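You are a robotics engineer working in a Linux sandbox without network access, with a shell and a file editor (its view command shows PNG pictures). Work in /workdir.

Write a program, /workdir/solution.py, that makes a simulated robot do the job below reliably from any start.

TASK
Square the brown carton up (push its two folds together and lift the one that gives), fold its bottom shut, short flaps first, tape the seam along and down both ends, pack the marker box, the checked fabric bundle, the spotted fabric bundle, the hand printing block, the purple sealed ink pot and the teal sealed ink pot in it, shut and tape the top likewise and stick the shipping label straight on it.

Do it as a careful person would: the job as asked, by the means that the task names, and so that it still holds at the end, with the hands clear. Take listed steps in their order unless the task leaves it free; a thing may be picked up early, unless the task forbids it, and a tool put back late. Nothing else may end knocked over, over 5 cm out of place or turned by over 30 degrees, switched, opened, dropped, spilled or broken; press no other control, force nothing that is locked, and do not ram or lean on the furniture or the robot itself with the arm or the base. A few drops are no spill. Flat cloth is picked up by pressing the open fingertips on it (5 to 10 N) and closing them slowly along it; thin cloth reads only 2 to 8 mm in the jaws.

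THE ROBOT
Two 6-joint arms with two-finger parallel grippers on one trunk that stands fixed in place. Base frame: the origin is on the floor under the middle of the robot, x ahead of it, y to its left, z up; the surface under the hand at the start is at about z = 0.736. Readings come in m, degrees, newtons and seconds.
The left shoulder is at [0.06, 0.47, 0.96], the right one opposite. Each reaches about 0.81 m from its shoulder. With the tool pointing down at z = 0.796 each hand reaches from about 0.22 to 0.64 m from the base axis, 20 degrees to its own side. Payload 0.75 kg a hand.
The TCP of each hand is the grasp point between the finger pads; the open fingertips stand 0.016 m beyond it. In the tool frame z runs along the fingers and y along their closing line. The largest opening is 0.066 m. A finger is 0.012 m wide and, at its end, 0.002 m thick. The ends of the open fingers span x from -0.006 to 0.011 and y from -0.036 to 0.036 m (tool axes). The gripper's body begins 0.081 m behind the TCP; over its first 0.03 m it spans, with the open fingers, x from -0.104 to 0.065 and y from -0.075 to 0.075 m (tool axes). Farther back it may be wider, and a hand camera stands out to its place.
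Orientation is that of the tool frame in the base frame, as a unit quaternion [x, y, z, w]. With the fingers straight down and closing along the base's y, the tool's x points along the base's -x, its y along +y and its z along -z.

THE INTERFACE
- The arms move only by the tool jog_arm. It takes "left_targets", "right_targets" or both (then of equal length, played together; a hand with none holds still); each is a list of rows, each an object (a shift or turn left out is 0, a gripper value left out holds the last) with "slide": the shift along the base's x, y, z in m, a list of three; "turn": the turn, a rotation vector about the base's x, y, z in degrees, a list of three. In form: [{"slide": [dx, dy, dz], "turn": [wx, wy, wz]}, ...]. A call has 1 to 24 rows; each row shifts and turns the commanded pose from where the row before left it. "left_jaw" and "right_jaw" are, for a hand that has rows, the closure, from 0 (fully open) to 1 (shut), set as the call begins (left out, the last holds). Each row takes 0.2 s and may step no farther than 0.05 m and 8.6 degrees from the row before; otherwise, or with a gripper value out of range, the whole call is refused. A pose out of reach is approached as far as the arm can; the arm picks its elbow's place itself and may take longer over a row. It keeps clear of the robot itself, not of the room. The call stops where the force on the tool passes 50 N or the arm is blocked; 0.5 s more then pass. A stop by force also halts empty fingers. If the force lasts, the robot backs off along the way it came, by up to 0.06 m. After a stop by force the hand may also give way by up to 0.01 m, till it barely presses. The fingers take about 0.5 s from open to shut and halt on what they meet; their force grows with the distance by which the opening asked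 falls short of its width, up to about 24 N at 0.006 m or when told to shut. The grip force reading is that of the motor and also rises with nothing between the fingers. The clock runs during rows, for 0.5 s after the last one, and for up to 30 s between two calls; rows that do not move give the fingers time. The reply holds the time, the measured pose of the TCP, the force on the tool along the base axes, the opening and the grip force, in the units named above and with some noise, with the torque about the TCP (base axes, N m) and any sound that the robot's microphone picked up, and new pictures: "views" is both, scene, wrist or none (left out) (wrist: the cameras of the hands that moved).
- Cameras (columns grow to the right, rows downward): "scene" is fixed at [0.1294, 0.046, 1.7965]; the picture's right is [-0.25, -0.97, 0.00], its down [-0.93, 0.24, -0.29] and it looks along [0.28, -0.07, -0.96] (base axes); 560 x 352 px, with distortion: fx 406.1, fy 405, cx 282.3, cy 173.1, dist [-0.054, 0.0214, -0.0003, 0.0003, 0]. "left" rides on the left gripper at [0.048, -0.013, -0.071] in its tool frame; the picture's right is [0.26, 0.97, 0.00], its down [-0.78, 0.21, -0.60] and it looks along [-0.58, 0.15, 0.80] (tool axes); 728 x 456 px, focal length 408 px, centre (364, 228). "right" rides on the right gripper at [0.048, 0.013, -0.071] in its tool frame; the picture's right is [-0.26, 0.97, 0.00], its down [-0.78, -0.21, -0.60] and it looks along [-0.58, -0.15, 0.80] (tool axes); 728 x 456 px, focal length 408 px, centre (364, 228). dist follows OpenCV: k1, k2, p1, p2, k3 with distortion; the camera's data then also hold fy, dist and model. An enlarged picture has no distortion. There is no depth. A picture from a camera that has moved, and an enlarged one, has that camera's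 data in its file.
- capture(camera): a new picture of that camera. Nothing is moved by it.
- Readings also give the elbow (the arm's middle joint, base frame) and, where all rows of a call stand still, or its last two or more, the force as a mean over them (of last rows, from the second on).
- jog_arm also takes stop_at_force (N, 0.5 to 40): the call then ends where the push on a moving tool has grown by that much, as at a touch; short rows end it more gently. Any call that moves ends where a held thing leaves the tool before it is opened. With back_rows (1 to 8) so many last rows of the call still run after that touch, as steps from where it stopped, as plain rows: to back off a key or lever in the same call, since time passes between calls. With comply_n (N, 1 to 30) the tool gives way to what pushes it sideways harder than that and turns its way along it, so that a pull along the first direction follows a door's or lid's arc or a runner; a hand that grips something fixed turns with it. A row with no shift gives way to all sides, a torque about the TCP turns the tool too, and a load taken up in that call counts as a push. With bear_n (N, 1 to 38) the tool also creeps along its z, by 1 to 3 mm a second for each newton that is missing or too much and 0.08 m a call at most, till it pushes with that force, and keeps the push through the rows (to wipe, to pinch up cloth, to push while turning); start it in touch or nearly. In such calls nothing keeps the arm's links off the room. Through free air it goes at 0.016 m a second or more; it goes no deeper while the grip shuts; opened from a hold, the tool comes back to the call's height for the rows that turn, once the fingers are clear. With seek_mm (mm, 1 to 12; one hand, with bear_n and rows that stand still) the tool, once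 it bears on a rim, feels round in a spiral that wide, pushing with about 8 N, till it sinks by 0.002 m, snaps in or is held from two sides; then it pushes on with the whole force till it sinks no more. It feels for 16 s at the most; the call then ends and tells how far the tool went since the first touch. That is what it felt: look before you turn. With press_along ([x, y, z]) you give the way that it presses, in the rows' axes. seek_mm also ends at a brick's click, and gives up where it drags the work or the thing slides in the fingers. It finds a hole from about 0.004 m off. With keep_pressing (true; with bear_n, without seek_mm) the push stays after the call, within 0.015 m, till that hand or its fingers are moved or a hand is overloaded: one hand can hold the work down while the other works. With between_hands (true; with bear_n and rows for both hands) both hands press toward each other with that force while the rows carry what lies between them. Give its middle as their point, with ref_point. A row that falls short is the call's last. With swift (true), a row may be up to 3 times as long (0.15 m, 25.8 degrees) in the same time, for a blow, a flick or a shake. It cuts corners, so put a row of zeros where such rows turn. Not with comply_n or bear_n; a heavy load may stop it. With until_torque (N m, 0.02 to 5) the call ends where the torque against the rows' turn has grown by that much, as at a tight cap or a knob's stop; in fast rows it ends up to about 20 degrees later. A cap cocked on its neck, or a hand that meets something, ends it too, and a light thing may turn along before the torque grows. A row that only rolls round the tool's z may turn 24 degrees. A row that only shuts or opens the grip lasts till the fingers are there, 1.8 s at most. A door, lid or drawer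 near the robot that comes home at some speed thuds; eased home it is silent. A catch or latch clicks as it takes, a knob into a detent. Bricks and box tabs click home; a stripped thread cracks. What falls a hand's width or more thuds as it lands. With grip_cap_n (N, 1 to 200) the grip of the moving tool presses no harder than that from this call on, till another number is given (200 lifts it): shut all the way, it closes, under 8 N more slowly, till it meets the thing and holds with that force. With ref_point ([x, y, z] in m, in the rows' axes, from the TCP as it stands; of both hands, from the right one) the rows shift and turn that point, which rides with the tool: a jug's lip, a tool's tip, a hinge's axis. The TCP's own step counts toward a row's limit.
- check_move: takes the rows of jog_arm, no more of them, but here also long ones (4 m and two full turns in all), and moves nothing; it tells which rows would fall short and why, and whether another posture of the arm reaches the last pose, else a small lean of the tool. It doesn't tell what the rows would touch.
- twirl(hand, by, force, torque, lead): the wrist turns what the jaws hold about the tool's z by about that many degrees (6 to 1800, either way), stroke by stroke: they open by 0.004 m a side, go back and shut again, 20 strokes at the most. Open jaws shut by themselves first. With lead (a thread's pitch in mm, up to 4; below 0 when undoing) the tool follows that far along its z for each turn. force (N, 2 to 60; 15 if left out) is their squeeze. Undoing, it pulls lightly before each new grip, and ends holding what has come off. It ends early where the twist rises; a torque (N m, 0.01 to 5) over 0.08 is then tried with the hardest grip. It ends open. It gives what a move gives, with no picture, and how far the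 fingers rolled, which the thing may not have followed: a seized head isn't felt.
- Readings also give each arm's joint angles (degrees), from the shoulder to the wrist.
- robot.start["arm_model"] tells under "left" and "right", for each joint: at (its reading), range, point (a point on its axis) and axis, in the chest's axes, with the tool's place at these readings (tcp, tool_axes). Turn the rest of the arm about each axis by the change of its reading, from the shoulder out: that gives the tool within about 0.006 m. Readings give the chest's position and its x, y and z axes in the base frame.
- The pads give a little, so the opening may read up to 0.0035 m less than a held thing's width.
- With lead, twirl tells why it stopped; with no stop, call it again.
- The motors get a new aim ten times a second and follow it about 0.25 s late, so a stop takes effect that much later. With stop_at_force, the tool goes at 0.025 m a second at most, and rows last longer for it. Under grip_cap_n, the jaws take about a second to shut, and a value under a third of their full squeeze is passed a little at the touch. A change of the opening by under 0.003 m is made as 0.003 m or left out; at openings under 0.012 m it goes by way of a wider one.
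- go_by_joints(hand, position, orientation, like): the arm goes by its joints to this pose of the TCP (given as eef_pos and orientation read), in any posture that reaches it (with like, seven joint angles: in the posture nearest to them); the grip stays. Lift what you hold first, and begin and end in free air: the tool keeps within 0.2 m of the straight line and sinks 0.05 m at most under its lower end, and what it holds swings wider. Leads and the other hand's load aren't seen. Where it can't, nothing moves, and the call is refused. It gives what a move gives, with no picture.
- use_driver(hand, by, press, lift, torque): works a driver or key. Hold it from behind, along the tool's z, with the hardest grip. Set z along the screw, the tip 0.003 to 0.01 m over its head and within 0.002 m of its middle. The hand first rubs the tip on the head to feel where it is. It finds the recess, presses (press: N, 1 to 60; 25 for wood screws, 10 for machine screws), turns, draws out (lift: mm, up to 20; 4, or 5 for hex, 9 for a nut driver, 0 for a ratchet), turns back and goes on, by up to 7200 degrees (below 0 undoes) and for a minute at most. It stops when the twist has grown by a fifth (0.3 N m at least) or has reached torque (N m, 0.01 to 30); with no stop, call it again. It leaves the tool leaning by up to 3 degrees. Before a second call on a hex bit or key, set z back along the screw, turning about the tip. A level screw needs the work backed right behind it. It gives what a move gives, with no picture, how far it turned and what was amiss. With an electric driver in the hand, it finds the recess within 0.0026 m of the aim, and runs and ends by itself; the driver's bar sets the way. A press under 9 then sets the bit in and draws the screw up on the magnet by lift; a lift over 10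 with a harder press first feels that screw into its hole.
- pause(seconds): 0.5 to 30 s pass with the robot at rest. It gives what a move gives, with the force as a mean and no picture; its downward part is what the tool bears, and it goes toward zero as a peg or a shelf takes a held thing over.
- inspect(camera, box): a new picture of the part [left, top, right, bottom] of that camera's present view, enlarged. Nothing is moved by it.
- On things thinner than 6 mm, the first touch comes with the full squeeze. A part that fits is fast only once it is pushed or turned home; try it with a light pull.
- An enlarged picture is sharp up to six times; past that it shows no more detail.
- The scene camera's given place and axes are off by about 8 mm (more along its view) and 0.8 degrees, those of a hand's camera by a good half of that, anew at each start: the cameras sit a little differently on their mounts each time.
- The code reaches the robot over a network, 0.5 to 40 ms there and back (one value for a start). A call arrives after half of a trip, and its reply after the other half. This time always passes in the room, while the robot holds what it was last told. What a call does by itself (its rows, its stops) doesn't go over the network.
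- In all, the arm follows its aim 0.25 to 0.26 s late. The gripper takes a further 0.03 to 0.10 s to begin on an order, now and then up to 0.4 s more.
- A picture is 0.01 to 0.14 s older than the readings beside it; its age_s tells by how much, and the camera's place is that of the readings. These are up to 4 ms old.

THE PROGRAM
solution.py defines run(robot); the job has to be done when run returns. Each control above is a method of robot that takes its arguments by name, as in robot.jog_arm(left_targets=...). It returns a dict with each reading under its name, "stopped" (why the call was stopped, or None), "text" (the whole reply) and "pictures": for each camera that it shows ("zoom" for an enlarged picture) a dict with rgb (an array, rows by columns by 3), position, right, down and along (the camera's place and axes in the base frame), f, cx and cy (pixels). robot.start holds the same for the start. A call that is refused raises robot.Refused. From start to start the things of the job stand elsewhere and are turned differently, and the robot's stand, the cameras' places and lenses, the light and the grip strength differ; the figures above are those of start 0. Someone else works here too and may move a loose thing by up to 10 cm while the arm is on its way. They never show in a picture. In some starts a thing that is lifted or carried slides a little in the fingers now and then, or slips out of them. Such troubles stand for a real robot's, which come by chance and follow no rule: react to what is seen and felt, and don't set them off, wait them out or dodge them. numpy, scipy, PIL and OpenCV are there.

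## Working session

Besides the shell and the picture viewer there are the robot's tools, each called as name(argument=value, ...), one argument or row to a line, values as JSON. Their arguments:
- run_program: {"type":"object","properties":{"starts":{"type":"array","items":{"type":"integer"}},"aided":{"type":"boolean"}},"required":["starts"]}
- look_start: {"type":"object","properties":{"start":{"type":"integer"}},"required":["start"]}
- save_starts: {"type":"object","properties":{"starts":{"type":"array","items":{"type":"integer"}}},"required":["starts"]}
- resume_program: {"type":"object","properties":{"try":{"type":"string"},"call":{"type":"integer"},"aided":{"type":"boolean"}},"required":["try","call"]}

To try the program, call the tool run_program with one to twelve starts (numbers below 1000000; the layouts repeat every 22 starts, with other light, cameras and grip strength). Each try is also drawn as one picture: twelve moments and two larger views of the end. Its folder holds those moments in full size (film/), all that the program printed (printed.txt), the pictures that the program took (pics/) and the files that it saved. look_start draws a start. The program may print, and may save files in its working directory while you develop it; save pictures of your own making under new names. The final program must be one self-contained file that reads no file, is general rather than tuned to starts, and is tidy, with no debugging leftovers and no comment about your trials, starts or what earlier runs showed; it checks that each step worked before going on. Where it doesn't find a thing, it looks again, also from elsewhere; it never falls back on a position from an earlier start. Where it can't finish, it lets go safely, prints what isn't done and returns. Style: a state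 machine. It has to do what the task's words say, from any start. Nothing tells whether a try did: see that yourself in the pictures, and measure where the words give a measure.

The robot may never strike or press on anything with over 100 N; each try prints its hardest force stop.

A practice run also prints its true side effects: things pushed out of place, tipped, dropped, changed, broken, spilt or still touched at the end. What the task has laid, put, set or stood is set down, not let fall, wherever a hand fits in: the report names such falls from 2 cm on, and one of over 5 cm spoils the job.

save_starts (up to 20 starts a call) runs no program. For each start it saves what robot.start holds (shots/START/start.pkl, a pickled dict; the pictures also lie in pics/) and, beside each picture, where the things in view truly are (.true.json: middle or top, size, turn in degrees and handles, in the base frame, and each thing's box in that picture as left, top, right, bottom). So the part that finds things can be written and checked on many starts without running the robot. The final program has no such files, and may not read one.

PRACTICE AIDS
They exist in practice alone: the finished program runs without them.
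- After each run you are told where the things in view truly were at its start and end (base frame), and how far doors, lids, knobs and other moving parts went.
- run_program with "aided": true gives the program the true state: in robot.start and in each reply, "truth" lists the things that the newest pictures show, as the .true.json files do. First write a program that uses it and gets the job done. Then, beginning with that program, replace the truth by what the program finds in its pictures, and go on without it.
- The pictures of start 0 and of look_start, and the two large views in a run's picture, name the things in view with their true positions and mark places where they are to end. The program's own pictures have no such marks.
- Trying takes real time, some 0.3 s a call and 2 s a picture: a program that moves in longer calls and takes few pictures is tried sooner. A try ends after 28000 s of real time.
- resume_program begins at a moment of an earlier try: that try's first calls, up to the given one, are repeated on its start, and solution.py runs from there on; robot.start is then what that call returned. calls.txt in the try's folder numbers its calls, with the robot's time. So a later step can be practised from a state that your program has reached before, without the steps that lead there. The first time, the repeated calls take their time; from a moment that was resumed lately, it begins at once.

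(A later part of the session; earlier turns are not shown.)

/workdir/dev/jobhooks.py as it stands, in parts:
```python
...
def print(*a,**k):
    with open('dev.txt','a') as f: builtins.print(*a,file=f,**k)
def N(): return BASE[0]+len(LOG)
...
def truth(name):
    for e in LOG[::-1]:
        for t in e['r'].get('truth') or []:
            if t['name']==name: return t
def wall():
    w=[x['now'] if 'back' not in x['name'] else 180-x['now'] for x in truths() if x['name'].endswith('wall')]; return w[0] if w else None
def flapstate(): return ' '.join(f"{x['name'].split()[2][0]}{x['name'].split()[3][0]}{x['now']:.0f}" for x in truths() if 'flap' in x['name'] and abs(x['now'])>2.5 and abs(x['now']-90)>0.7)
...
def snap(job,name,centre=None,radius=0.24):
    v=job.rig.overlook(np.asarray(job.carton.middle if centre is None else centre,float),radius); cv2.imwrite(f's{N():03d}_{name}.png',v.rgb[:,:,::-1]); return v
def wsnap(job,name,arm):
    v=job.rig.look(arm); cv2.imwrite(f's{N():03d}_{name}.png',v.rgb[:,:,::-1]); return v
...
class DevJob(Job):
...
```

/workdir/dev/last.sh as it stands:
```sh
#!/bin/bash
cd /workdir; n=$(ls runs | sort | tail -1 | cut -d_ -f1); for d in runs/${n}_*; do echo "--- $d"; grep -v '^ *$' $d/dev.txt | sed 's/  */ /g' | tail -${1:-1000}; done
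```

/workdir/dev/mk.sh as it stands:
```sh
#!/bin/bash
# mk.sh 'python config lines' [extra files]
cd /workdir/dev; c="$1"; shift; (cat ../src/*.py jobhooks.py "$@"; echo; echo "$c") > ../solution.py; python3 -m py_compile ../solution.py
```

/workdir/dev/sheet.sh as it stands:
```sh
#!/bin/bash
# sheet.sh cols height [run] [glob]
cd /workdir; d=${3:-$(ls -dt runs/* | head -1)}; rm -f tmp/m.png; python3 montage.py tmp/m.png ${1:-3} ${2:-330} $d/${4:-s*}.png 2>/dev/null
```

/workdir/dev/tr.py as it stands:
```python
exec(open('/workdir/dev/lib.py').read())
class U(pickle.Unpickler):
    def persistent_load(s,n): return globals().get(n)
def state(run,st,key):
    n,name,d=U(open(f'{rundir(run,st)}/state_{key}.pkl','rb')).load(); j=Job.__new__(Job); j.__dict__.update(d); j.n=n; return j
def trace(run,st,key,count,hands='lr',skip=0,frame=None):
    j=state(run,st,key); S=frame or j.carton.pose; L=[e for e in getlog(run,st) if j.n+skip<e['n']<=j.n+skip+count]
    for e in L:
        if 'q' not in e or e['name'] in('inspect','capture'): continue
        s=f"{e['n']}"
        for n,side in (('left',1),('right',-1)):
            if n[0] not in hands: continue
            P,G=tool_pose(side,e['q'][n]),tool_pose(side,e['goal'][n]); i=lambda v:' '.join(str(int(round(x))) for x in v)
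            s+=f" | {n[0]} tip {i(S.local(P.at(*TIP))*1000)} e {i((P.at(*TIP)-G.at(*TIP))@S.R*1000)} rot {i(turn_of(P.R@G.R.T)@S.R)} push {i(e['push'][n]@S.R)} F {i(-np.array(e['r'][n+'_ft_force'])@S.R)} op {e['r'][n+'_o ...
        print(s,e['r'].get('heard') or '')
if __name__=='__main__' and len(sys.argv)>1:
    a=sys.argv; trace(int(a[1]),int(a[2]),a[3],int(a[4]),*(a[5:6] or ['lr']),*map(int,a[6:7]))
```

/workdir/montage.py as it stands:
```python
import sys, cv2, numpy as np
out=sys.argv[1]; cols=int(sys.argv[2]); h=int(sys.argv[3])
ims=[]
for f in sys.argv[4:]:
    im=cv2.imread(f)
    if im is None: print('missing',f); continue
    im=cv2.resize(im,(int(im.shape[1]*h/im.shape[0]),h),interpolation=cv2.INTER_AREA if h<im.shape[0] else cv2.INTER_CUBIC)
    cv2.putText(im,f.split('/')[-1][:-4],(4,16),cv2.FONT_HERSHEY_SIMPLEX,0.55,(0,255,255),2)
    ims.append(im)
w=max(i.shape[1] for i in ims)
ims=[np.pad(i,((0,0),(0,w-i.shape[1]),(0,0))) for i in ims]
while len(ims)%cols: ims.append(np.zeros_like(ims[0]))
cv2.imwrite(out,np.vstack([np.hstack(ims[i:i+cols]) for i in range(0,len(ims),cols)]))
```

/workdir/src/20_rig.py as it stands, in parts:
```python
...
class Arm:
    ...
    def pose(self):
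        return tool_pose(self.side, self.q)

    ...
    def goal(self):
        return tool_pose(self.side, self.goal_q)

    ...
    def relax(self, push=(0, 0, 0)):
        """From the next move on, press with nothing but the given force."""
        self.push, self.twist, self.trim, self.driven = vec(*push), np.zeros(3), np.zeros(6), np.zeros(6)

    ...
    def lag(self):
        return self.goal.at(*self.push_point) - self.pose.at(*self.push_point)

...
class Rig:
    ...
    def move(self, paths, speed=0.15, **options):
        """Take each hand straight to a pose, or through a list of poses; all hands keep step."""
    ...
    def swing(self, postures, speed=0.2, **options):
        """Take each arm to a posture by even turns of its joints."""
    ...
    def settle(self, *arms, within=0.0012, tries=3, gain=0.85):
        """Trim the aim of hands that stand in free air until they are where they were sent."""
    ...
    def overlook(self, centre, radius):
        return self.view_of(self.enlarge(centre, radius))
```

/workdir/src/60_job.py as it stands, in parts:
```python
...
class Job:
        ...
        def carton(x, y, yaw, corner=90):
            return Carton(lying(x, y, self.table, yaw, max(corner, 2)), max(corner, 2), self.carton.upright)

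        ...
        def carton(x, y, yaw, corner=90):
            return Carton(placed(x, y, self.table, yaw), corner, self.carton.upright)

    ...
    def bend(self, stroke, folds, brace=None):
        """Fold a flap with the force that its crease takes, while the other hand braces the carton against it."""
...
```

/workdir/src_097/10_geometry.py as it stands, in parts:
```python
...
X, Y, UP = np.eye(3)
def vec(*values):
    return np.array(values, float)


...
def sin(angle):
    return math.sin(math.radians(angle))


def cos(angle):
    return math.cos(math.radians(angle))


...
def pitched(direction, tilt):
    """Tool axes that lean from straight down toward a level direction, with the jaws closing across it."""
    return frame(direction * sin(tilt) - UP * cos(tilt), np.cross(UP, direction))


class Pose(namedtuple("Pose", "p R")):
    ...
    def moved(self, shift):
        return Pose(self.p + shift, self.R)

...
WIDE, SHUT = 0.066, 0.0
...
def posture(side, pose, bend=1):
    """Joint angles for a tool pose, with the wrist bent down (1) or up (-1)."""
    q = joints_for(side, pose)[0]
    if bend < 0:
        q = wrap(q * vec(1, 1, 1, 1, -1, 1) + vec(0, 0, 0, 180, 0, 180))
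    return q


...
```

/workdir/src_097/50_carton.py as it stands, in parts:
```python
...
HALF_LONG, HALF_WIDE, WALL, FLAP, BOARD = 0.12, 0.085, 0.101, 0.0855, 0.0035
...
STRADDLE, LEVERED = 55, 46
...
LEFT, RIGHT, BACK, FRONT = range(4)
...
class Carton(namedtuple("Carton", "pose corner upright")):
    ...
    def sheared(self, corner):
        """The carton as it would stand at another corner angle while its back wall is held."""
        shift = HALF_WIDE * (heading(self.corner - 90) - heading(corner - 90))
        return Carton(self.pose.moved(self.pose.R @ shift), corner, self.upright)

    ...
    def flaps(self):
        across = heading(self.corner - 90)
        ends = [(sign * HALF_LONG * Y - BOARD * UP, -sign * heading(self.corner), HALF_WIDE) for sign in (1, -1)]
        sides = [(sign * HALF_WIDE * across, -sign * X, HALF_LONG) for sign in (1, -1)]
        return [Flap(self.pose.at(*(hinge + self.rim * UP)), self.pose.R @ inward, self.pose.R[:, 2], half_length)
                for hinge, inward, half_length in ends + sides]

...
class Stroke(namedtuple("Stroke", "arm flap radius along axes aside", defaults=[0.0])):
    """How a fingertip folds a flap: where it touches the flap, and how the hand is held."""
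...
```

View /workdir/tmp/m.png

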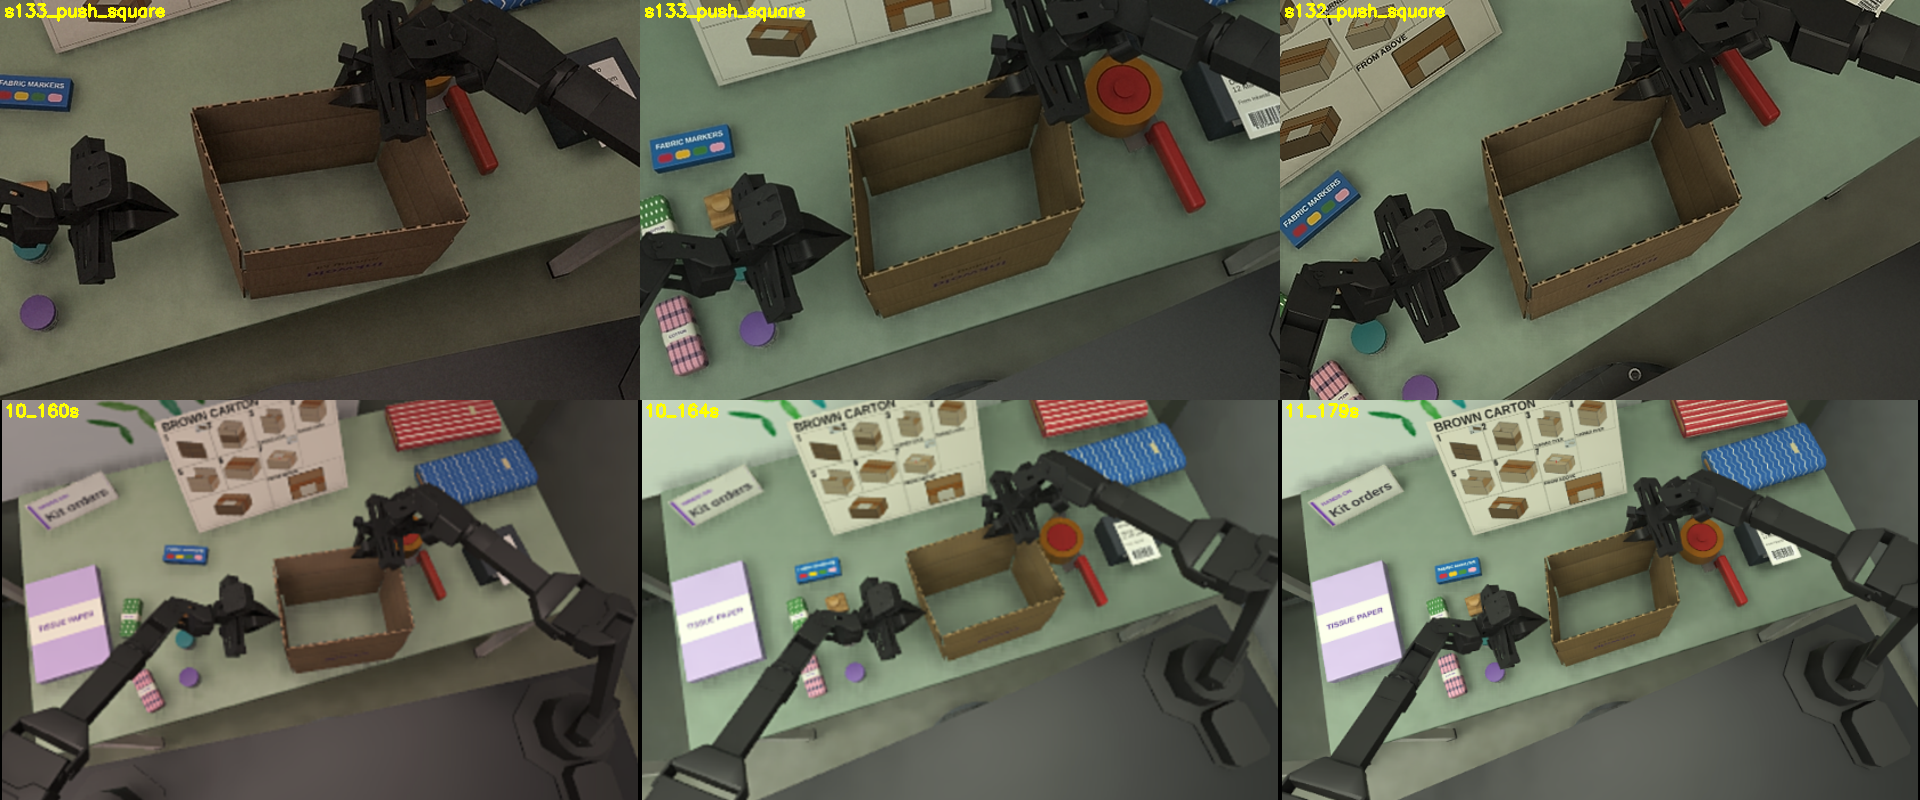

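```bash
cd /workdir && python3 dev/tr.py 98 11 square_up 18; python3 montage.py tmp/m.png 3 400 runs/098_start11/film/0[6-9]* runs/098_start11/film/1[01]*; ls runs/098_start11/film; dev/mk.sh "SNAPS='all'; STOP='carry_over'; RESUME=('098_start18','end','fold_left')"
```

```text
75 | l tip 5 160 118 e 0 0 1 rot 0 0 0 push 0 0 0 F -4 -6 -13 op 66.0 | r tip 9 -186 37 e 0 -1 1 rot 0 0 0 push 0 0 0 F 6 -7 11 op 66.0 
76 | l tip 5 157 116 e 0 1 0 rot 0 0 0 push 0 0 0 F -4 -7 -13 op 66.0 | r tip 9 -181 39 e 1 -1 1 rot 0 0 0 push 0 0 0 F -3 6 -9 op 66.0 
77 | l tip 5 156 115 e 0 1 0 rot 0 0 0 push 0 -6 -1 F -3 -11 -12 op 66.0 | r tip 9 -181 39 e 0 0 1 rot 0 0 0 push 0 6 1 F -3 10 -5 op 66.0 
78 | l tip 6 156 115 e 1 0 -1 rot 0 0 0 push 0 -13 -3 F -3 -21 -18 op 66.0 | r tip 8 -181 38 e 0 0 0 rot 0 0 0 push 0 13 3 F -3 16 0 op 66.0 
79 | l tip 6 156 114 e 1 0 -2 rot 0 0 0 push 0 -19 -4 F -3 -18 -1 op 66.0 | r tip 8 -181 38 e 0 0 0 rot 0 0 0 push 0 19 4 F -6 24 -1 op 66.0 
80 | l tip 7 157 114 e -1 1 -2 rot 0 0 0 push 0 -19 -4 F 9 -9 16 op 66.0 | r tip 17 -179 38 e 0 1 0 rot 0 0 0 push 0 19 4 F 8 13 13 op 66.0 
81 | l tip 8 158 115 e -3 1 -1 rot 0 0 0 push 0 -19 -4 F 10 -10 16 op 66.0 | r tip 23 -179 38 e 0 2 0 rot 0 0 0 push 0 19 4 F 7 11 15 op 66.0 
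82 | l tip 13 158 115 e -4 1 -1 rot 0 0 0 push 0 -19 -4 F 9 -10 16 op 66.0 | r tip 30 -178 38 e 0 2 1 rot 0 0 0 push 0 19 4 F 6 12 15 op 66.0 
83 | l tip 24 158 115 e -3 1 -1 rot 0 0 0 push 0 -16 -4 F 8 -8 15 op 66.0 | r tip 38 -177 38 e 1 2 0 rot 0 0 0 push 0 16 4 F 6 8 13 op 66.0 
84 | l tip 39 157 114 e -1 1 -1 rot 0 0 0 push 0 -13 -3 F 6 -6 15 op 66.0 | r tip 44 -178 39 e 1 1 1 rot 0 0 0 push 0 13 3 F 7 7 12 op 66.0 
85 | l tip 50 156 114 e -1 1 -2 rot 0 0 0 push 0 -10 -2 F 6 -4 14 op 66.0 | r tip 50 -178 39 e 1 1 1 rot 0 0 0 push 0 10 2 F 5 4 12 op 66.0 
86 | l tip 82 153 113 e 0 1 -2 rot 0 0 0 push -1 -10 -2 F 3 -4 12 op 66.0 | r tip 81 -171 41 e 2 1 1 rot 0 0 0 push -2 9 2 F 3 4 11 op 66.0 
87 | l tip 152 140 110 e 1 0 -2 rot 0 -1 0 push -4 -9 -2 F -8 -9 1 op 66.0 | r tip 142 -147 46 e -1 -1 1 rot 0 0 0 push -6 8 2 F -9 8 4 op 66.0 
88 | l tip 211 86 113 e -10 -14 10 rot -2 1 -1 push -6 -7 -2 F -4 -5 -9 op 66.0 | r tip 179 -92 68 e -13 2 10 rot 1 0 2 push -8 4 1 F -3 6 -7 op 66.0 
89 | l tip 243 160 117 e -2 1 0 rot 0 1 0 push 0 0 0 F 9 3 12 op 66.0 | r tip 215 -152 46 e -1 1 2 rot 0 0 0 push 0 0 0 F 6 -5 10 op 66.0 
90 | l tip 372 160 116 e -4 1 0 rot 0 1 0 push 0 0 0 F 7 0 1 op 66.0 | r tip 345 -151 44 e -2 1 0 rot 0 0 0 push 0 0 0 F 6 -1 0 op 66.0 
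91 | l tip 344 524 419 e 0 -3 -1 rot 0 0 0 push 0 0 0 F -4 -2 5 op 66.0 | r tip 345 -482 185 e 0 1 0 rot 0 0 0 push 0 0 0 F -4 -1 7 op 66.0 
00_0s.png
01_14s.png
02_28s.png
03_35s.png
04_48s.png
05_63s.png
06_77s.png
07_88s.png
08_99s.png
09_105s.png
10_118s.png
11_127s.png
```

View /workdir/tmp/m.png

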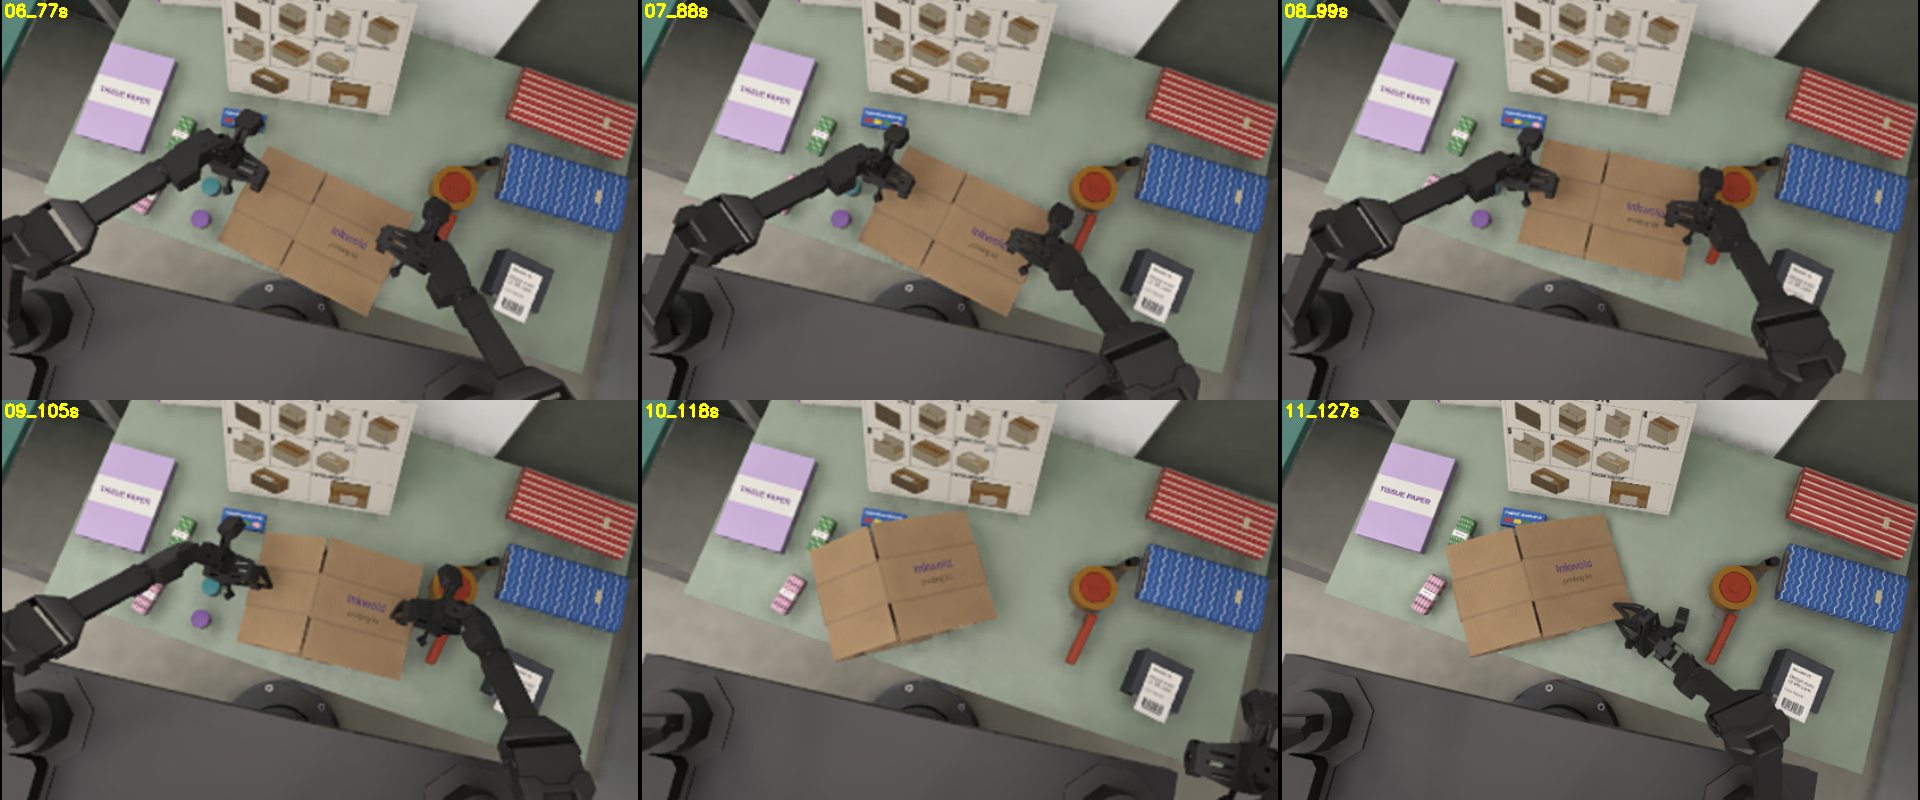

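resume_program(
  try="098_start18",
  call=133,
  aided=true,
)

```text
start 18: the program ran to its end; ended at 192 s after 13 calls; force stops 0; side effects: kit carton left bottom is still touched; kit carton back bottom is still touched; picture: runs/099_start18/film.png
truly, at the start (base frame, m): brown carton middle [0.445, 0.008, 0.736], turned -95.0 degrees; marker box middle [0.64, 0.216, 0.744], turned -99.0 degrees; brown carton inside top [0.401, 0.012, 0.822], turned -95.0 degrees; checked fabric bundle middle [0.392, 0.304, 0.75], turned -90.0 degrees; spotted fabric bundle middle [0.536, 0.291, 0.75], turned -90.0 degrees; hand printing block middle [0.537, 0.191, 0.755], turned -87.0 degrees; sealed ink pot middle [0.358, 0.207, 0.754], turned -75.0 degrees; sealed ink pot middle [0.448, 0.199, 0.754], turned -75.0 degrees; shipping label middle [0.39, -0.529, 0.809], turned -95.0 degrees; brown carton back bottom flap middle [0.336, -0.152, 0.745], turned to 0.0 degrees (shut 90.0, open 0.0); brown carton front bottom flap middle [0.352, 0.017, 0.736], turned to 0.0 degrees (shut 90.0, open 0.0); brown carton left bottom flap middle [0.359, 0.052, 0.742], turned to 0.0 degrees (shut 90.0, open 0.0); brown carton back wall middle [0.429, -0.161, 0.745], turned to 178.0 degrees (shut 90.0, open 0.0); brown carton left wall middle [0.448, 0.043, 0.742], turned to 2.0 degrees (shut 90.0, open 0.0); brown carton back top flap middle [0.523, -0.169, 0.745], turned to 0.0 degrees (shut 90.0, open 0.0); brown carton front top flap middle [0.539, 0.0, 0.736], turned to 0.0 degrees (shut 90.0, open 0.0)
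truly, at the end (base frame, m): brown carton middle [0.336, -0.044, 0.87], turned -95.0 degrees; marker box middle [0.64, 0.216, 0.744], turned -99.0 degrees; brown carton inside top [0.423, -0.051, 0.915], turned -95.0 degrees; checked fabric bundle middle [0.392, 0.304, 0.75], turned -90.0 degrees; spotted fabric bundle middle [0.536, 0.291, 0.75], turned -90.0 degrees; hand printing block middle [0.537, 0.199, 0.755], turned -91.0 degrees; sealed ink pot middle [0.358, 0.207, 0.754], turned -75.0 degrees; sealed ink pot middle [0.448, 0.201, 0.754], turned -76.0 degrees; shipping label middle [0.39, -0.529, 0.809], turned -95.0 degrees; brown carton back bottom flap middle [0.482, -0.132, 0.964], turned to 4.0 degrees (shut 90.0, open 0.0); brown carton right bottom flap middle [0.399, -0.209, 0.96], turned to -0.1 degrees (shut 90.0, open 0.0); brown carton left bottom flap middle [0.421, 0.032, 0.96], turned to 1.8 degrees (shut 90.0, open 0.0); brown carton left wall middle [0.422, 0.033, 0.87], turned to 63.4 degrees (shut 90.0, open 0.0); brown carton back wall middle [0.485, -0.133, 0.87], turned to 116.6 degrees (shut 90.0, open 0.0); brown carton right wall middle [0.399, -0.209, 0.87], turned to 63.4 degrees (shut 90.0, open 0.0); brown carton left top flap middle [0.423, 0.034, 0.78], turned to -1.2 degrees (shut 90.0, open 0.0)
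truly, parts that move: brown carton back bottom flap turns from 90 (shut) to 0 (open) degrees: 0 at the start, -10.1 to 4.8 on the way, 4 at the end; brown carton front bottom flap turns from 90 (shut) to 0 (open) degrees: 0 at the start, 0 to 0 on the way, -0 at the end; brown carton left bottom flap turns from 90 (shut) to 0 (open) degrees: 0 at the start, 0 to 3.4 on the way, 1.8 at the end; brown carton back wall turns from 90 (shut) to 0 (open) degrees: 178 at the start, 57.6 to 178 on the way, 116.6 at the end; brown carton left wall turns from 90 (shut) to 0 (open) degrees: 2 at the start, 2 to 122.4 on the way, 63.4 at the end; brown carton back top flap turns from 90 (shut) to 0 (open) degrees: 0 at the start, -0.1 to 0 on the way, 0 at the end; brown carton front top flap turns from 90 (shut) to 0 (open) degrees: 0 at the start, 0 to 1.8 on the way, 1.3 at the end; brown carton left top flap turns from 90 (shut) to 0 (open) degrees: 0 at the start, -1.3 to 0.2 on the way, -1.2 at the end
```

```bash
cd /workdir && dev/last.sh; python3 dev/tr.py 99 18 fold_left 14; dev/sheet.sh 2 500; for s in 0 3 4 6 13 17 18; do python3 dev/tr.py 98 $s square_up 22 | tail -n 7 | grep -v "push 0 0 0" | cut -c1-200 | tail -2; done
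```

```text
--- runs/099_start18
== 133 fold_left t=179 k=1.25
145 STOPPED stopped in row 1 (left hand): the arm was blocked; the commanded pose is now the measured one
fold_left: stopped in row 1 (left hand): the arm was blocked; the commanded pose is now the measured one
 bb4
end 146
134 | l tip 82 130 233 e 0 3 0 rot 0 0 0 push 0 0 0 F 12 -6 1 op 44.3 | r tip 80 -59 231 e 4 -2 9 rot 0 -1 0 push 0 0 0 F -11 -4 -4 op 2.5 
135 | l tip 84 128 233 e 1 0 0 rot 0 0 0 push 0 0 0 F 12 -6 0 op 44.3 | r tip 80 -59 231 e 4 -2 9 rot 0 -1 0 push 0 0 0 F -10 -4 -6 op 2.5 
136 | l tip 84 127 231 e 1 0 -2 rot 0 0 0 push 0 0 0 F -15 8 2 op 44.3 | r tip 80 -59 231 e 4 -2 9 rot 0 -1 0 push 0 0 0 F -10 -5 -4 op 2.5 
137 | l tip 84 127 232 e 1 0 -1 rot 0 0 0 push 0 0 0 F -13 7 4 op 44.3 | r tip 80 -59 231 e 4 -2 9 rot 0 -1 0 push 0 0 0 F -10 -5 -6 op 2.5 
138 | l tip 87 112 234 e 5 5 1 rot 0 0 0 push 0 0 0 F 11 -9 0 op 44.1 | r tip 80 -59 230 e 3 -2 9 rot 0 -1 0 push 0 0 0 F -10 -4 -5 op 2.5 
139 | l tip 98 108 231 e 16 16 -1 rot 0 -1 2 push 0 -6 -2 F 9 -17 0 op 43.9 | r tip 79 -59 231 e 3 -2 9 rot 0 -1 0 push 0 6 0 F -8 4 -5 op 2.7 
140 | l tip 108 104 219 e 25 25 -9 rot 1 -1 3 push 0 -8 -5 F 11 -15 2 op 43.9 | r tip 82 -63 231 e 6 -6 9 rot 0 -1 -1 push 0 8 0 F -7 2 1 op 2.7 
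141 | l tip 114 99 219 e 31 30 -3 rot 1 -1 4 push 0 -8 -8 F 6 -22 -8 op 44.1 | r tip 85 -67 230 e 9 -10 9 rot 0 -1 -1 push 0 8 0 F -1 12 -2 op 2.7 
142 | l tip 122 95 219 e 39 35 6 rot 0 -1 5 push 0 -6 -10 F 5 -22 -16 op 43.9 | r tip 88 -71 230 e 12 -14 8 rot 0 -1 -2 push 0 6 0 F -7 9 -5 op 2.5 
143 | l tip 124 92 198 e 41 38 -5 rot 1 -2 4 push 0 -3 -11 F -5 -13 -11 op 43.9 | r tip 91 -75 230 e 14 -18 8 rot 0 -1 -2 push 0 3 0 F -5 8 -2 op 2.7 
144 | l tip 124 90 193 e 41 39 -1 rot 1 -1 4 push 0 -2 -7 F 1 -16 -9 op 43.9 | r tip 92 -78 230 e 16 -21 8 rot 0 -1 -2 push 0 0 0 F 4 10 -4 op 2.7 
145 | l tip 120 89 187 e 38 38 -6 rot 1 -1 4 push 0 -2 -7 F 10 -6 2 op 44.1 | r tip 93 -81 230 e 17 -24 8 rot 0 -1 -2 push 0 0 0 F 3 1 0 op 2.7 
87 | l tip 216 128 114 e -3 2 -2 rot 0 0 -1 push -6 -7 0 F -10 -10 -7 op 64.4 | r tip 189 -73 114 e 0 0 -1 rot 0 0 0 push -8 5 0 F -12 8 -9 op 64.1 
88 | l tip 104 176 115 e 0 0 0 rot 0 0 0 push -3 -8 0 F -4 -11 -8 op 66.0 | r tip 101 -146 112 e 1 0 -2 rot 0 -1 0 push -4 8 0 F -6 10 -7 op 66.0 
89 | l tip 214 152 159 e -3 0 1 rot 0 0 0 push -6 -7 -1 F -8 -5 -9 op 65.1 | r tip 189 -43 113 e -2 0 -3 rot 0 0 0 push -8 5 1 F -11 11 -3 op 64.6 
90 | l tip 105 199 170 e 2 -2 1 rot 0 0 0 push -3 -8 -2 F 0 -8 -7 op 66.0 | r tip 98 -113 100 e -3 1 0 rot 0 0 0 push -4 8 2 F -5 17 -7 op 66.0 
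88 | l tip 215 85 41 e -3 -1 2 rot 0 0 -1 push -6 -7 1 F -10 -11 -4 op 64.9 | r tip 188 -112 80 e -1 -3 0 rot -1 0 0 push -8 5 -1 F -12 7 -8 op 64.6 
89 | l tip 106 133 31 e 2 -3 2 rot 0 0 1 push -3 -8 2 F -5 -12 -4 op 66.0 | r tip 100 -179 95 e 1 1 1 rot 0 0 0 push -4 8 -2 F -5 8 -9 op 66.0 
89 | l tip 216 124 138 e -3 2 -2 rot 0 1 0 push -6 -7 -1 F -10 -8 -8 op 65.0 | r tip 189 -77 121 e -2 0 -2 rot 0 0 0 push -8 5 0 F -12 7 -4 op 64.7 
90 | l tip 105 172 144 e 1 -1 -1 rot 1 0 0 push -3 -8 -1 F -5 -13 -12 op 66.0 | r tip 100 -149 115 e -1 0 -2 rot 0 0 0 push -4 8 1 F -6 12 -8 op 66.0 
89 | l tip 206 90 159 e -11 -7 13 rot -2 0 -2 push -6 -7 1 F -4 -6 -7 op 65.9 | r tip 173 -94 186 e -15 5 8 rot 1 1 2 push -8 5 -1 F -4 4 -10 op 65.9 
91 | l tip 214 145 100 e -4 1 0 rot 0 0 -1 push -6 -7 1 F -9 -11 -5 op 65.1 | r tip 188 -53 124 e -1 1 1 rot 0 1 0 push -8 5 -1 F -13 6 -9 op 64.4 
92 | l tip 104 192 97 e 1 -2 2 rot 0 0 0 push -3 -8 1 F -4 -13 -6 op 65.9 | r tip 99 -125 131 e 0 1 0 rot 0 0 0 push -4 8 -1 F -6 9 -8 op 65.9 
89 | l tip 215 127 133 e -4 1 -1 rot 0 0 -1 push -6 -7 -1 F -10 -10 -8 op 64.5 | r tip 189 -75 114 e -1 -3 -3 rot -1 0 0 push -8 5 0 F -12 8 -8 op 64.3 
90 | l tip 103 175 137 e -1 -1 -1 rot 0 0 0 push -3 -8 -1 F -5 -12 -7 op 65.9 | r tip 101 -145 109 e 1 1 -2 rot 0 0 0 push -4 8 1 F -5 10 -6 op 65.9 
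```

View /workdir/tmp/m.png

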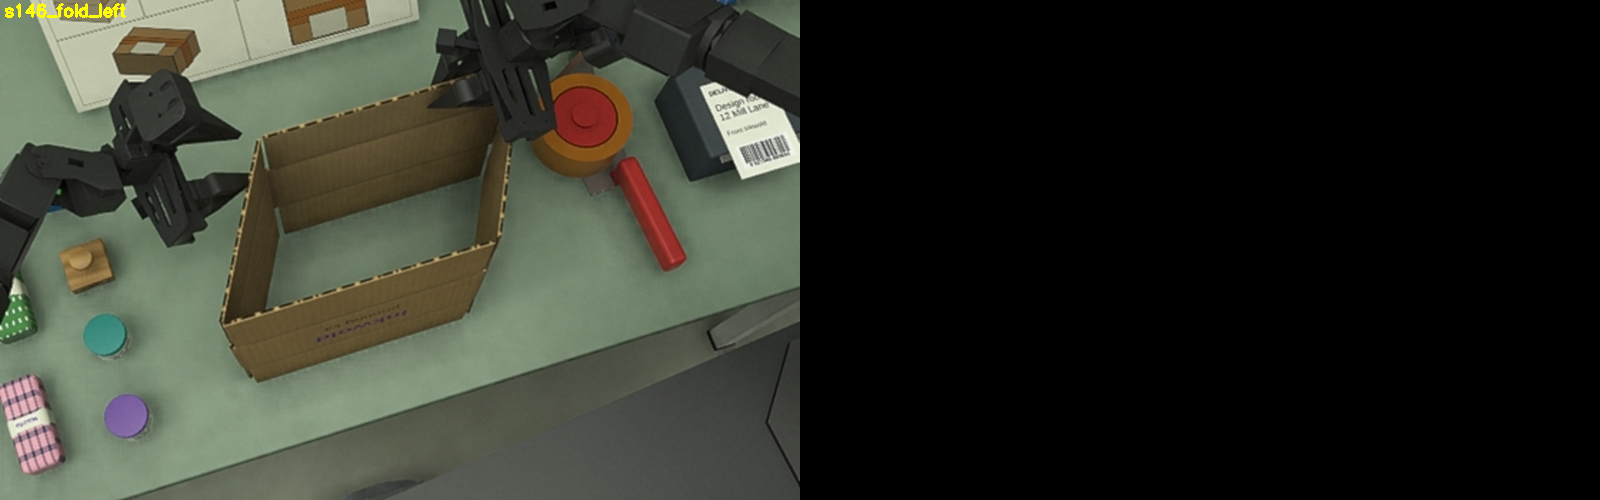

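```bash
cd /workdir && cat > dev/x.py <<'E'

def T(j,tag):
    j.rig.overlook(j.carton.middle,0.23); R=j.carton.pose.R; t=truth('brown carton')
    print('  ',N(),tag,'th',round(wall()),flapstate(),'yaw',t['yaw'],'t',t['tilt'],'eL',(-j.left.lag()@R*1000).round(),'eR',((j.right.pose.p-j.right.goal.p)@R*1000).round(),f'k {j.crease_strength:.2f}')
def xs(self):
    rig, left, right = self.rig, self.left, self.right
    square, held = self.carton.sheared(90), right.goal
    flap, back = square.flaps[LEFT], square.flaps[BACK]
    ax=pitched(flap.inward, STRADDLE)
    st=lambda lever: Stroke(left, flap, RAD, HALF_WIDE-lever, ax)
    gap = 0.025 + 0.105 * max(cos(self.carton.corner) / sin(self.carton.corner), 0)
    rig.swing({left: posture(1, st(0.105).pose(0, gap).moved(0.08 * UP), -1)}, jaws={left: SHUT})
    rig.move({left: st(0.105).pose(0, gap)}, speed=0.08)
    rig.settle(left)
    self.carton=square
    for lever in (0.105,0.07,0.05,LEV):
        left.push=flap.inward*0.1/lever; right.push=-left.push
        rig.move({left: st(lever).pose(0), right:right.goal}, speed=0.05); T(self,lever)
    for f in (8,15,22,30,45,60,75,87):
        self.bend(st(LEV),(f,),right); T(self,f)
    left.relax(); rig.move({left:[st(LEV).pose(40),st(LEV).pose(0,0.01)],right:[right.goal]*2},speed=0.06); T(self,'off')
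DevJob.xs=xs
E
dev/mk.sh "RAD=0.06; LEV=0.04; RESUME=('098_start18','push_square','xs')" x.py
```

```text
(no output)
```

resume_program(
  try="098_start18",
  call=109,
  aided=true,
)

```text
start 18: the program ran to its end; ended at 173 s after 31 calls; force stops 0; side effects: kit carton back bottom is still touched; picture: runs/100_start18/film.png
truly, at the start (base frame, m): brown carton middle [0.445, 0.008, 0.736], turned -95.0 degrees; marker box middle [0.64, 0.216, 0.744], turned -99.0 degrees; brown carton inside top [0.401, 0.012, 0.822], turned -95.0 degrees; checked fabric bundle middle [0.392, 0.304, 0.75], turned -90.0 degrees; spotted fabric bundle middle [0.536, 0.291, 0.75], turned -90.0 degrees; hand printing block middle [0.537, 0.191, 0.755], turned -87.0 degrees; sealed ink pot middle [0.358, 0.207, 0.754], turned -75.0 degrees; sealed ink pot middle [0.448, 0.199, 0.754], turned -75.0 degrees; shipping label middle [0.39, -0.529, 0.809], turned -95.0 degrees; brown carton back bottom flap middle [0.336, -0.152, 0.745], turned to 0.0 degrees (shut 90.0, open 0.0); brown carton front bottom flap middle [0.352, 0.017, 0.736], turned to 0.0 degrees (shut 90.0, open 0.0); brown carton left bottom flap middle [0.359, 0.052, 0.742], turned to 0.0 degrees (shut 90.0, open 0.0); brown carton back wall middle [0.429, -0.161, 0.745], turned to 178.0 degrees (shut 90.0, open 0.0); brown carton left wall middle [0.448, 0.043, 0.742], turned to 2.0 degrees (shut 90.0, open 0.0); brown carton back top flap middle [0.523, -0.169, 0.745], turned to 0.0 degrees (shut 90.0, open 0.0); brown carton front top flap middle [0.539, 0.0, 0.736], turned to 0.0 degrees (shut 90.0, open 0.0)
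truly, at the end (base frame, m): brown carton middle [0.3, -0.096, 0.87], turned -96.0 degrees; marker box middle [0.64, 0.216, 0.744], turned -99.0 degrees; brown carton inside top [0.387, -0.105, 0.915], turned -96.0 degrees; checked fabric bundle middle [0.392, 0.304, 0.75], turned -90.0 degrees; spotted fabric bundle middle [0.536, 0.291, 0.75], turned -90.0 degrees; hand printing block middle [0.537, 0.199, 0.755], turned -91.0 degrees; sealed ink pot middle [0.358, 0.207, 0.754], turned -75.0 degrees; sealed ink pot middle [0.448, 0.201, 0.754], turned -76.0 degrees; shipping label middle [0.39, -0.529, 0.809], turned -95.0 degrees; brown carton back bottom flap middle [0.473, -0.108, 0.964], turned to 0.3 degrees (shut 90.0, open 0.0); brown carton left bottom flap middle [0.399, 0.018, 0.96], turned to 1.5 degrees (shut 90.0, open 0.0); brown carton right bottom flap middle [0.375, -0.223, 0.96], turned to -0.1 degrees (shut 90.0, open 0.0); brown carton back wall middle [0.474, -0.108, 0.87], turned to 88.4 degrees (shut 90.0, open 0.0); brown carton left wall middle [0.399, 0.019, 0.87], turned to 91.6 degrees (shut 90.0, open 0.0); brown carton right wall middle [0.375, -0.223, 0.87], turned to 91.6 degrees (shut 90.0, open 0.0); brown carton front bottom flap middle [0.3, -0.096, 0.964], turned to -0.0 degrees (shut 90.0, open 0.0)
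truly, parts that move: brown carton back bottom flap turns from 90 (shut) to 0 (open) degrees: 0 at the start, -10.1 to 0.3 on the way, 0.3 at the end; brown carton front bottom flap turns from 90 (shut) to 0 (open) degrees: 0 at the start, 0 to 0 on the way, -0 at the end; brown carton left bottom flap turns from 90 (shut) to 0 (open) degrees: 0 at the start, 0 to 14.5 on the way, 1.5 at the end; brown carton back wall turns from 90 (shut) to 0 (open) degrees: 178 at the start, 45 to 178 on the way, 88.4 at the end; brown carton left wall turns from 90 (shut) to 0 (open) degrees: 2 at the start, 2 to 135 on the way, 91.6 at the end; brown carton back top flap turns from 90 (shut) to 0 (open) degrees: 0 at the start, -0.1 to 0 on the way, -0.1 at the end; brown carton front top flap turns from 90 (shut) to 0 (open) degrees: 0 at the start, 0 to 1.8 on the way, 1.3 at the end; brown carton left top flap turns from 90 (shut) to 0 (open) degrees: 0 at the start, -1.3 to 0.2 on the way, -1.3 at the end
```

```bash
cd /workdir && dev/last.sh
```

```text
--- runs/100_start18
== 109 xs t=147 k=1.25
 115 0.105 th 88 lb3 yaw -94.0 t 90 eL [0. 2. 1.] eR [1. 0. 1.] k 1.25
 117 0.07 th 89 lb3 yaw -94.0 t 90 eL [-3. -1. 2.] eR [2. 1. 1.] k 1.25
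 119 0.05 th 89 lb4 yaw -94.0 t 90 eL [-3. -2. 1.] eR [1. 1. 1.] k 1.25
 121 0.04 th 89 lb4 yaw -94.0 t 90 eL [-4. -3. 1.] eR [1. 1. 1.] k 1.25
 123 8 th 89 lb10 yaw -94.0 t 90 eL [-1. 0. 2.] eR [1. 2. 1.] k 1.22
 125 15 th 97 lb13 yaw -94.0 t 90 eL [-1. -1. 0.] eR [1. 1. 1.] k 1.16
 127 22 th 103 lb14 yaw -95.0 t 90 eL [ 0. 2. -1.] eR [2. 1. 1.] k 1.15
 129 30 th 110 lb14 bb-3 yaw -96.0 t 90 eL [-1. 1. -3.] eR [ 4. -3. 1.] k 1.18
 131 45 th 133 lb4 yaw -97.0 t 90 eL [-13. -8. -10.] eR [ 4. -2. 1.] k 0.86
 133 60 th 135 lb4 yaw -98.0 t 90 eL [-8. -3. -9.] eR [ 6. -5. 0.] k 0.62
 135 75 th 135 lb3 yaw -99.0 t 90 eL [-4. 1. -9.] eR [ 9. -8. 1.] k 0.55
 137 87 th 135 yaw -99.0 t 90 eL [-2. 3. -7.] eR [ 11. -11. 1.] k 0.55
 139 off th 92 yaw -96.0 t 90 eL [-1. 0. -1.] eR [ 2. -1. 1.] k 0.55
end 140
```

```bash
cd /workdir && for d in runs/*; do if grep -q "def square_up" $d/solution.py 2>/dev/null && grep -q "square_up" $d/dev.txt 2>/dev/null; then echo "$d $(sed -n '/def square_up/,/def stand_up/p' $d/solution.py | grep -o 'squeeze(.*' | tail -3 | tr '\n' ' ') | $(grep -A3 ' square_up' $d/dev.txt | grep -o 'th [0-9]*\|thud' | head -2| tr '\n' ' ') | $(grep -A3 ' stand_up ' $d/dev.txt | grep -o 'th [0-9/]*' | head -1)"; fi; done | cut -c1-220
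```

```text
runs/071_start0 squeeze(range(75, 121, 9), 5, (0, 0.6)) squeeze(range(120, 74, -9), 4, (0.6, 1)) squeeze([65, 55, 45], 4, (1, 1))  | th 2  | th 35/36
runs/071_start10 squeeze(range(75, 121, 9), 5, (0, 0.6)) squeeze(range(120, 74, -9), 4, (0.6, 1)) squeeze([65, 55, 45], 4, (1, 1))  | th 2  | 
runs/071_start13 squeeze(range(75, 121, 9), 5, (0, 0.6)) squeeze(range(120, 74, -9), 4, (0.6, 1)) squeeze([65, 55, 45], 4, (1, 1))  | th 2  | th 42/23
runs/071_start3 squeeze(range(75, 121, 9), 5, (0, 0.6)) squeeze(range(120, 74, -9), 4, (0.6, 1)) squeeze([65, 55, 45], 4, (1, 1))  | th 2  | th 48/11
runs/071_start4 squeeze(range(75, 121, 9), 5, (0, 0.6)) squeeze(range(120, 74, -9), 4, (0.6, 1)) squeeze([65, 55, 45], 4, (1, 1))  | th 2  | 
runs/071_start9 squeeze(range(75, 121, 9), 5, (0, 0.6)) squeeze(range(120, 74, -9), 4, (0.6, 1)) squeeze([65, 55, 45], 4, (1, 1))  | th 2  | 
runs/073_start10 squeeze([55, 65, 75], 5) squeeze(range(75, 121, 9), 5.5) squeeze(range(120, 44, -15), 4)  | th 37  | th 65/64
runs/073_start13 squeeze([55, 65, 75], 5) squeeze(range(75, 121, 9), 5.5) squeeze(range(120, 44, -15), 4)  | th 38  | th 62/62
runs/073_start3 squeeze([55, 65, 75], 5) squeeze(range(75, 121, 9), 5.5) squeeze(range(120, 44, -15), 4)  | th 38  | th 63/64
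runs/073_start4 squeeze([55, 65, 75], 5) squeeze(range(75, 121, 9), 5.5) squeeze(range(120, 44, -15), 4)  | th 37  | th 63/63
runs/073_start9 squeeze([55, 65, 75], 5) squeeze(range(75, 121, 9), 5.5) squeeze(range(120, 44, -15), 4)  | th 37  | th 63/64
runs/075_start17 squeeze([55, 65, 75], 5) squeeze(range(75, 121, 9), 5.5) squeeze(range(120, 44, -15), 4)  | th 37  | th 59/60
runs/075_start3 squeeze([55, 65, 75], 5) squeeze(range(75, 121, 9), 5.5) squeeze(range(120, 44, -15), 4)  | th 36  | th 63/64
runs/076_start1 squeeze([55, 65, 75], 5) squeeze(range(75, 121, 9), 5.5) squeeze(range(120, 44, -15), 4)  | thud  | 
runs/076_start17 squeeze([55, 65, 75], 5) squeeze(range(75, 121, 9), 5.5) squeeze(range(120, 44, -15), 4)  | th 36  | th 65/66
runs/076_start3 squeeze([55, 65, 75], 5) squeeze(range(75, 121, 9), 5.5) squeeze(range(120, 44, -15), 4)  |  | 
runs/078_start1 squeeze([50, 62, 75], 2, 8) squeeze(range(78, 124, 9), 2, 8) squeeze(range(120, 49, -14), 1, 8)  | th 46  | th 70/70
runs/078_start17 squeeze([50, 62, 75], 2, 8) squeeze(range(78, 124, 9), 2, 8) squeeze(range(120, 49, -14), 1, 8)  | th 43  | th 64/65
runs/078_start3 squeeze([50, 62, 75], 2, 8) squeeze(range(78, 124, 9), 2, 8) squeeze(range(120, 49, -14), 1, 8)  |  | 
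runs/098_start0 squeeze([50, 62, 75], 2, 8) squeeze(range(78, 124, 9), 2, 8) squeeze(range(120, 49, -14), 1, 8)  | th 45  | th 72/72
runs/098_start11 squeeze([50, 62, 75], 2, 8) squeeze(range(78, 124, 9), 2, 8) squeeze(range(120, 49, -14), 1, 8)  | th 2  | 
runs/098_start13 squeeze([50, 62, 75], 2, 8) squeeze(range(78, 124, 9), 2, 8) squeeze(range(120, 49, -14), 1, 8)  | thud th 57  | th 73/74
runs/098_start17 squeeze([50, 62, 75], 2, 8) squeeze(range(78, 124, 9), 2, 8) squeeze(range(120, 49, -14), 1, 8)  | th 44  | th 68/68
runs/098_start18 squeeze([50, 62, 75], 2, 8) squeeze(range(78, 124, 9), 2, 8) squeeze(range(120, 49, -14), 1, 8)  | th 43  | th 64/65
runs/098_start3 squeeze([50, 62, 75], 2, 8) squeeze(range(78, 124, 9), 2, 8) squeeze(range(120, 49, -14), 1, 8)  | th 45  | th 69/70
runs/098_start4 squeeze([50, 62, 75], 2, 8) squeeze(range(78, 124, 9), 2, 8) squeeze(range(120, 49, -14), 1, 8)  | th 44  | th 66/67
runs/098_start6 squeeze([50, 62, 75], 2, 8) squeeze(range(78, 124, 9), 2, 8) squeeze(range(120, 49, -14), 1, 8)  | th 44  | th 67/68
```

```bash
cd /workdir && cat runs/098_start11/printed.txt | cut -c1-300; cat > dev/x.py <<'E'

def T(j,tag):
    snap(j,str(tag),j.crease_site+vec(0,0,j.table+0.15),0.2); t=truth('brown carton')
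    print('  ',N(),tag,'th',wall(),flapstate(),t and (t['centre'],t['yaw'],t['tilt']),'eL',(-j.left.lag()*1000).round(),'eR',(-j.right.lag()*1000).round(),j.left.opening,j.right.opening)
def xs(self):
    rig, arms = self.rig, self.rig.arms
    def squeeze(corners, force, seat=0):
        return self.squeeze([(self.crease_site, 0, corner) for corner in corners], force, seat)
    rig.settle(*arms)
    flat = [squeeze([2], force) for force in (0, 6, 13, 19)][-1]
    for corner, force in ((5, 19), (7, 19), (10, 19), (14, 16), (18, 13),(22,10)):
        squeeze([corner], force)
    squeeze([30, 38], 5, 5)
    squeeze([50, 62, 75], 2, 8); T(self,75)
    for c in range(78,124,9):
        squeeze([c],2,8); T(self,c)
        if c in (96,114): wsnap(self,'l',self.left);wsnap(self,'r',self.right)
DevJob.xs=xs
E
dev/mk.sh "RESUME=('098_start11','square_up','xs')" x.py
```

```text
(no output)
```

resume_program(
  try="098_start11",
  call=74,
  aided=true,
)

```text
start 11: the program ran to its end; ended at 114 s after 31 calls; force stops 0; side effects: kit carton is still touched; kit carton right is still touched; kit carton left is still touched; picture: runs/101_start11/film.png
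truly, at the start (base frame, m): brown carton middle [0.414, 0.019, 0.733], turned -104.0 degrees; marker box middle [0.624, 0.175, 0.742], turned -88.0 degrees; brown carton inside top [0.371, 0.029, 0.82], turned -104.0 degrees; checked fabric bundle middle [0.386, 0.355, 0.748], turned -107.0 degrees; spotted fabric bundle middle [0.548, 0.316, 0.748], turned -99.0 degrees; hand printing block middle [0.506, 0.201, 0.753], turned -91.0 degrees; sealed ink pot middle [0.353, 0.21, 0.752], turned -74.0 degrees; sealed ink pot middle [0.435, 0.206, 0.752], turned -84.0 degrees; shipping label middle [0.339, -0.547, 0.807], turned -104.0 degrees; brown carton back bottom flap middle [0.282, -0.123, 0.743], turned to 0.0 degrees (shut 90.0, open 0.0); brown carton back wall middle [0.373, -0.146, 0.743], turned to 178.0 degrees (shut 90.0, open 0.0); brown carton front bottom flap middle [0.323, 0.041, 0.733], turned to 0.0 degrees (shut 90.0, open 0.0); brown carton back top flap middle [0.464, -0.169, 0.743], turned to 0.0 degrees (shut 90.0, open 0.0); brown carton left bottom flap middle [0.336, 0.075, 0.74], turned to 0.0 degrees (shut 90.0, open 0.0); brown carton left wall middle [0.423, 0.053, 0.74], turned to 2.0 degrees (shut 90.0, open 0.0); brown carton front top flap middle [0.505, -0.004, 0.733], turned to 0.0 degrees (shut 90.0, open 0.0)
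truly, at the end (base frame, m): brown carton middle [0.45, -0.053, 0.827], turned -91.0 degrees; marker box middle [0.624, 0.175, 0.742], turned -88.0 degrees; checked fabric bundle middle [0.386, 0.355, 0.748], turned -107.0 degrees; spotted fabric bundle middle [0.548, 0.316, 0.748], turned -99.0 degrees; sealed ink pot middle [0.353, 0.21, 0.752], turned -74.0 degrees; sealed ink pot middle [0.435, 0.206, 0.752], turned -84.0 degrees; shipping label middle [0.339, -0.547, 0.807], turned -104.0 degrees; brown carton left wall middle [0.451, -0.004, 1.004], turned to 124.2 degrees (shut 90.0, open 0.0); brown carton back wall middle [0.449, -0.107, 0.991], turned to 55.8 degrees (shut 90.0, open 0.0); brown carton left top flap middle [0.541, -0.006, 1.004], turned to 0.1 degrees (shut 90.0, open 0.0); brown carton left bottom flap middle [0.361, -0.002, 1.004], turned to 0.0 degrees (shut 90.0, open 0.0); brown carton right wall middle [0.448, -0.156, 0.814], turned to 124.2 degrees (shut 90.0, open 0.0); brown carton back top flap middle [0.543, -0.109, 0.991], turned to 0.1 degrees (shut 90.0, open 0.0); brown carton back bottom flap middle [0.355, -0.105, 0.991], turned to 0.0 degrees (shut 90.0, open 0.0); brown carton right top flap middle [0.538, -0.158, 0.814], turned to -0.1 degrees (shut 90.0, open 0.0); brown carton right bottom flap middle [0.358, -0.154, 0.814], turned to -0.0 degrees (shut 90.0, open 0.0)
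truly, parts that move: brown carton back bottom flap turns from 90 (shut) to 0 (open) degrees: 0 at the start, 0 to 0 on the way, 0 at the end; brown carton back wall turns from 90 (shut) to 0 (open) degrees: 178 at the start, 55.8 to 178 on the way, 55.8 at the end; brown carton front bottom flap turns from 90 (shut) to 0 (open) degrees: 0 at the start, 0 to 0 on the way, 0 at the end; brown carton back top flap turns from 90 (shut) to 0 (open) degrees: 0 at the start, 0 to 0.1 on the way, 0.1 at the end; brown carton left bottom flap turns from 90 (shut) to 0 (open) degrees: 0 at the start, 0 to 0 on the way, 0 at the end; brown carton left wall turns from 90 (shut) to 0 (open) degrees: 2 at the start, 2 to 124.2 on the way, 124.2 at the end; brown carton front top flap turns from 90 (shut) to 0 (open) degrees: 0 at the start, 0 to 0 on the way, -0 at the end; brown carton left top flap turns from 90 (shut) to 0 (open) degrees: 0 at the start, 0 to 0.1 on the way, 0.1 at the end
```

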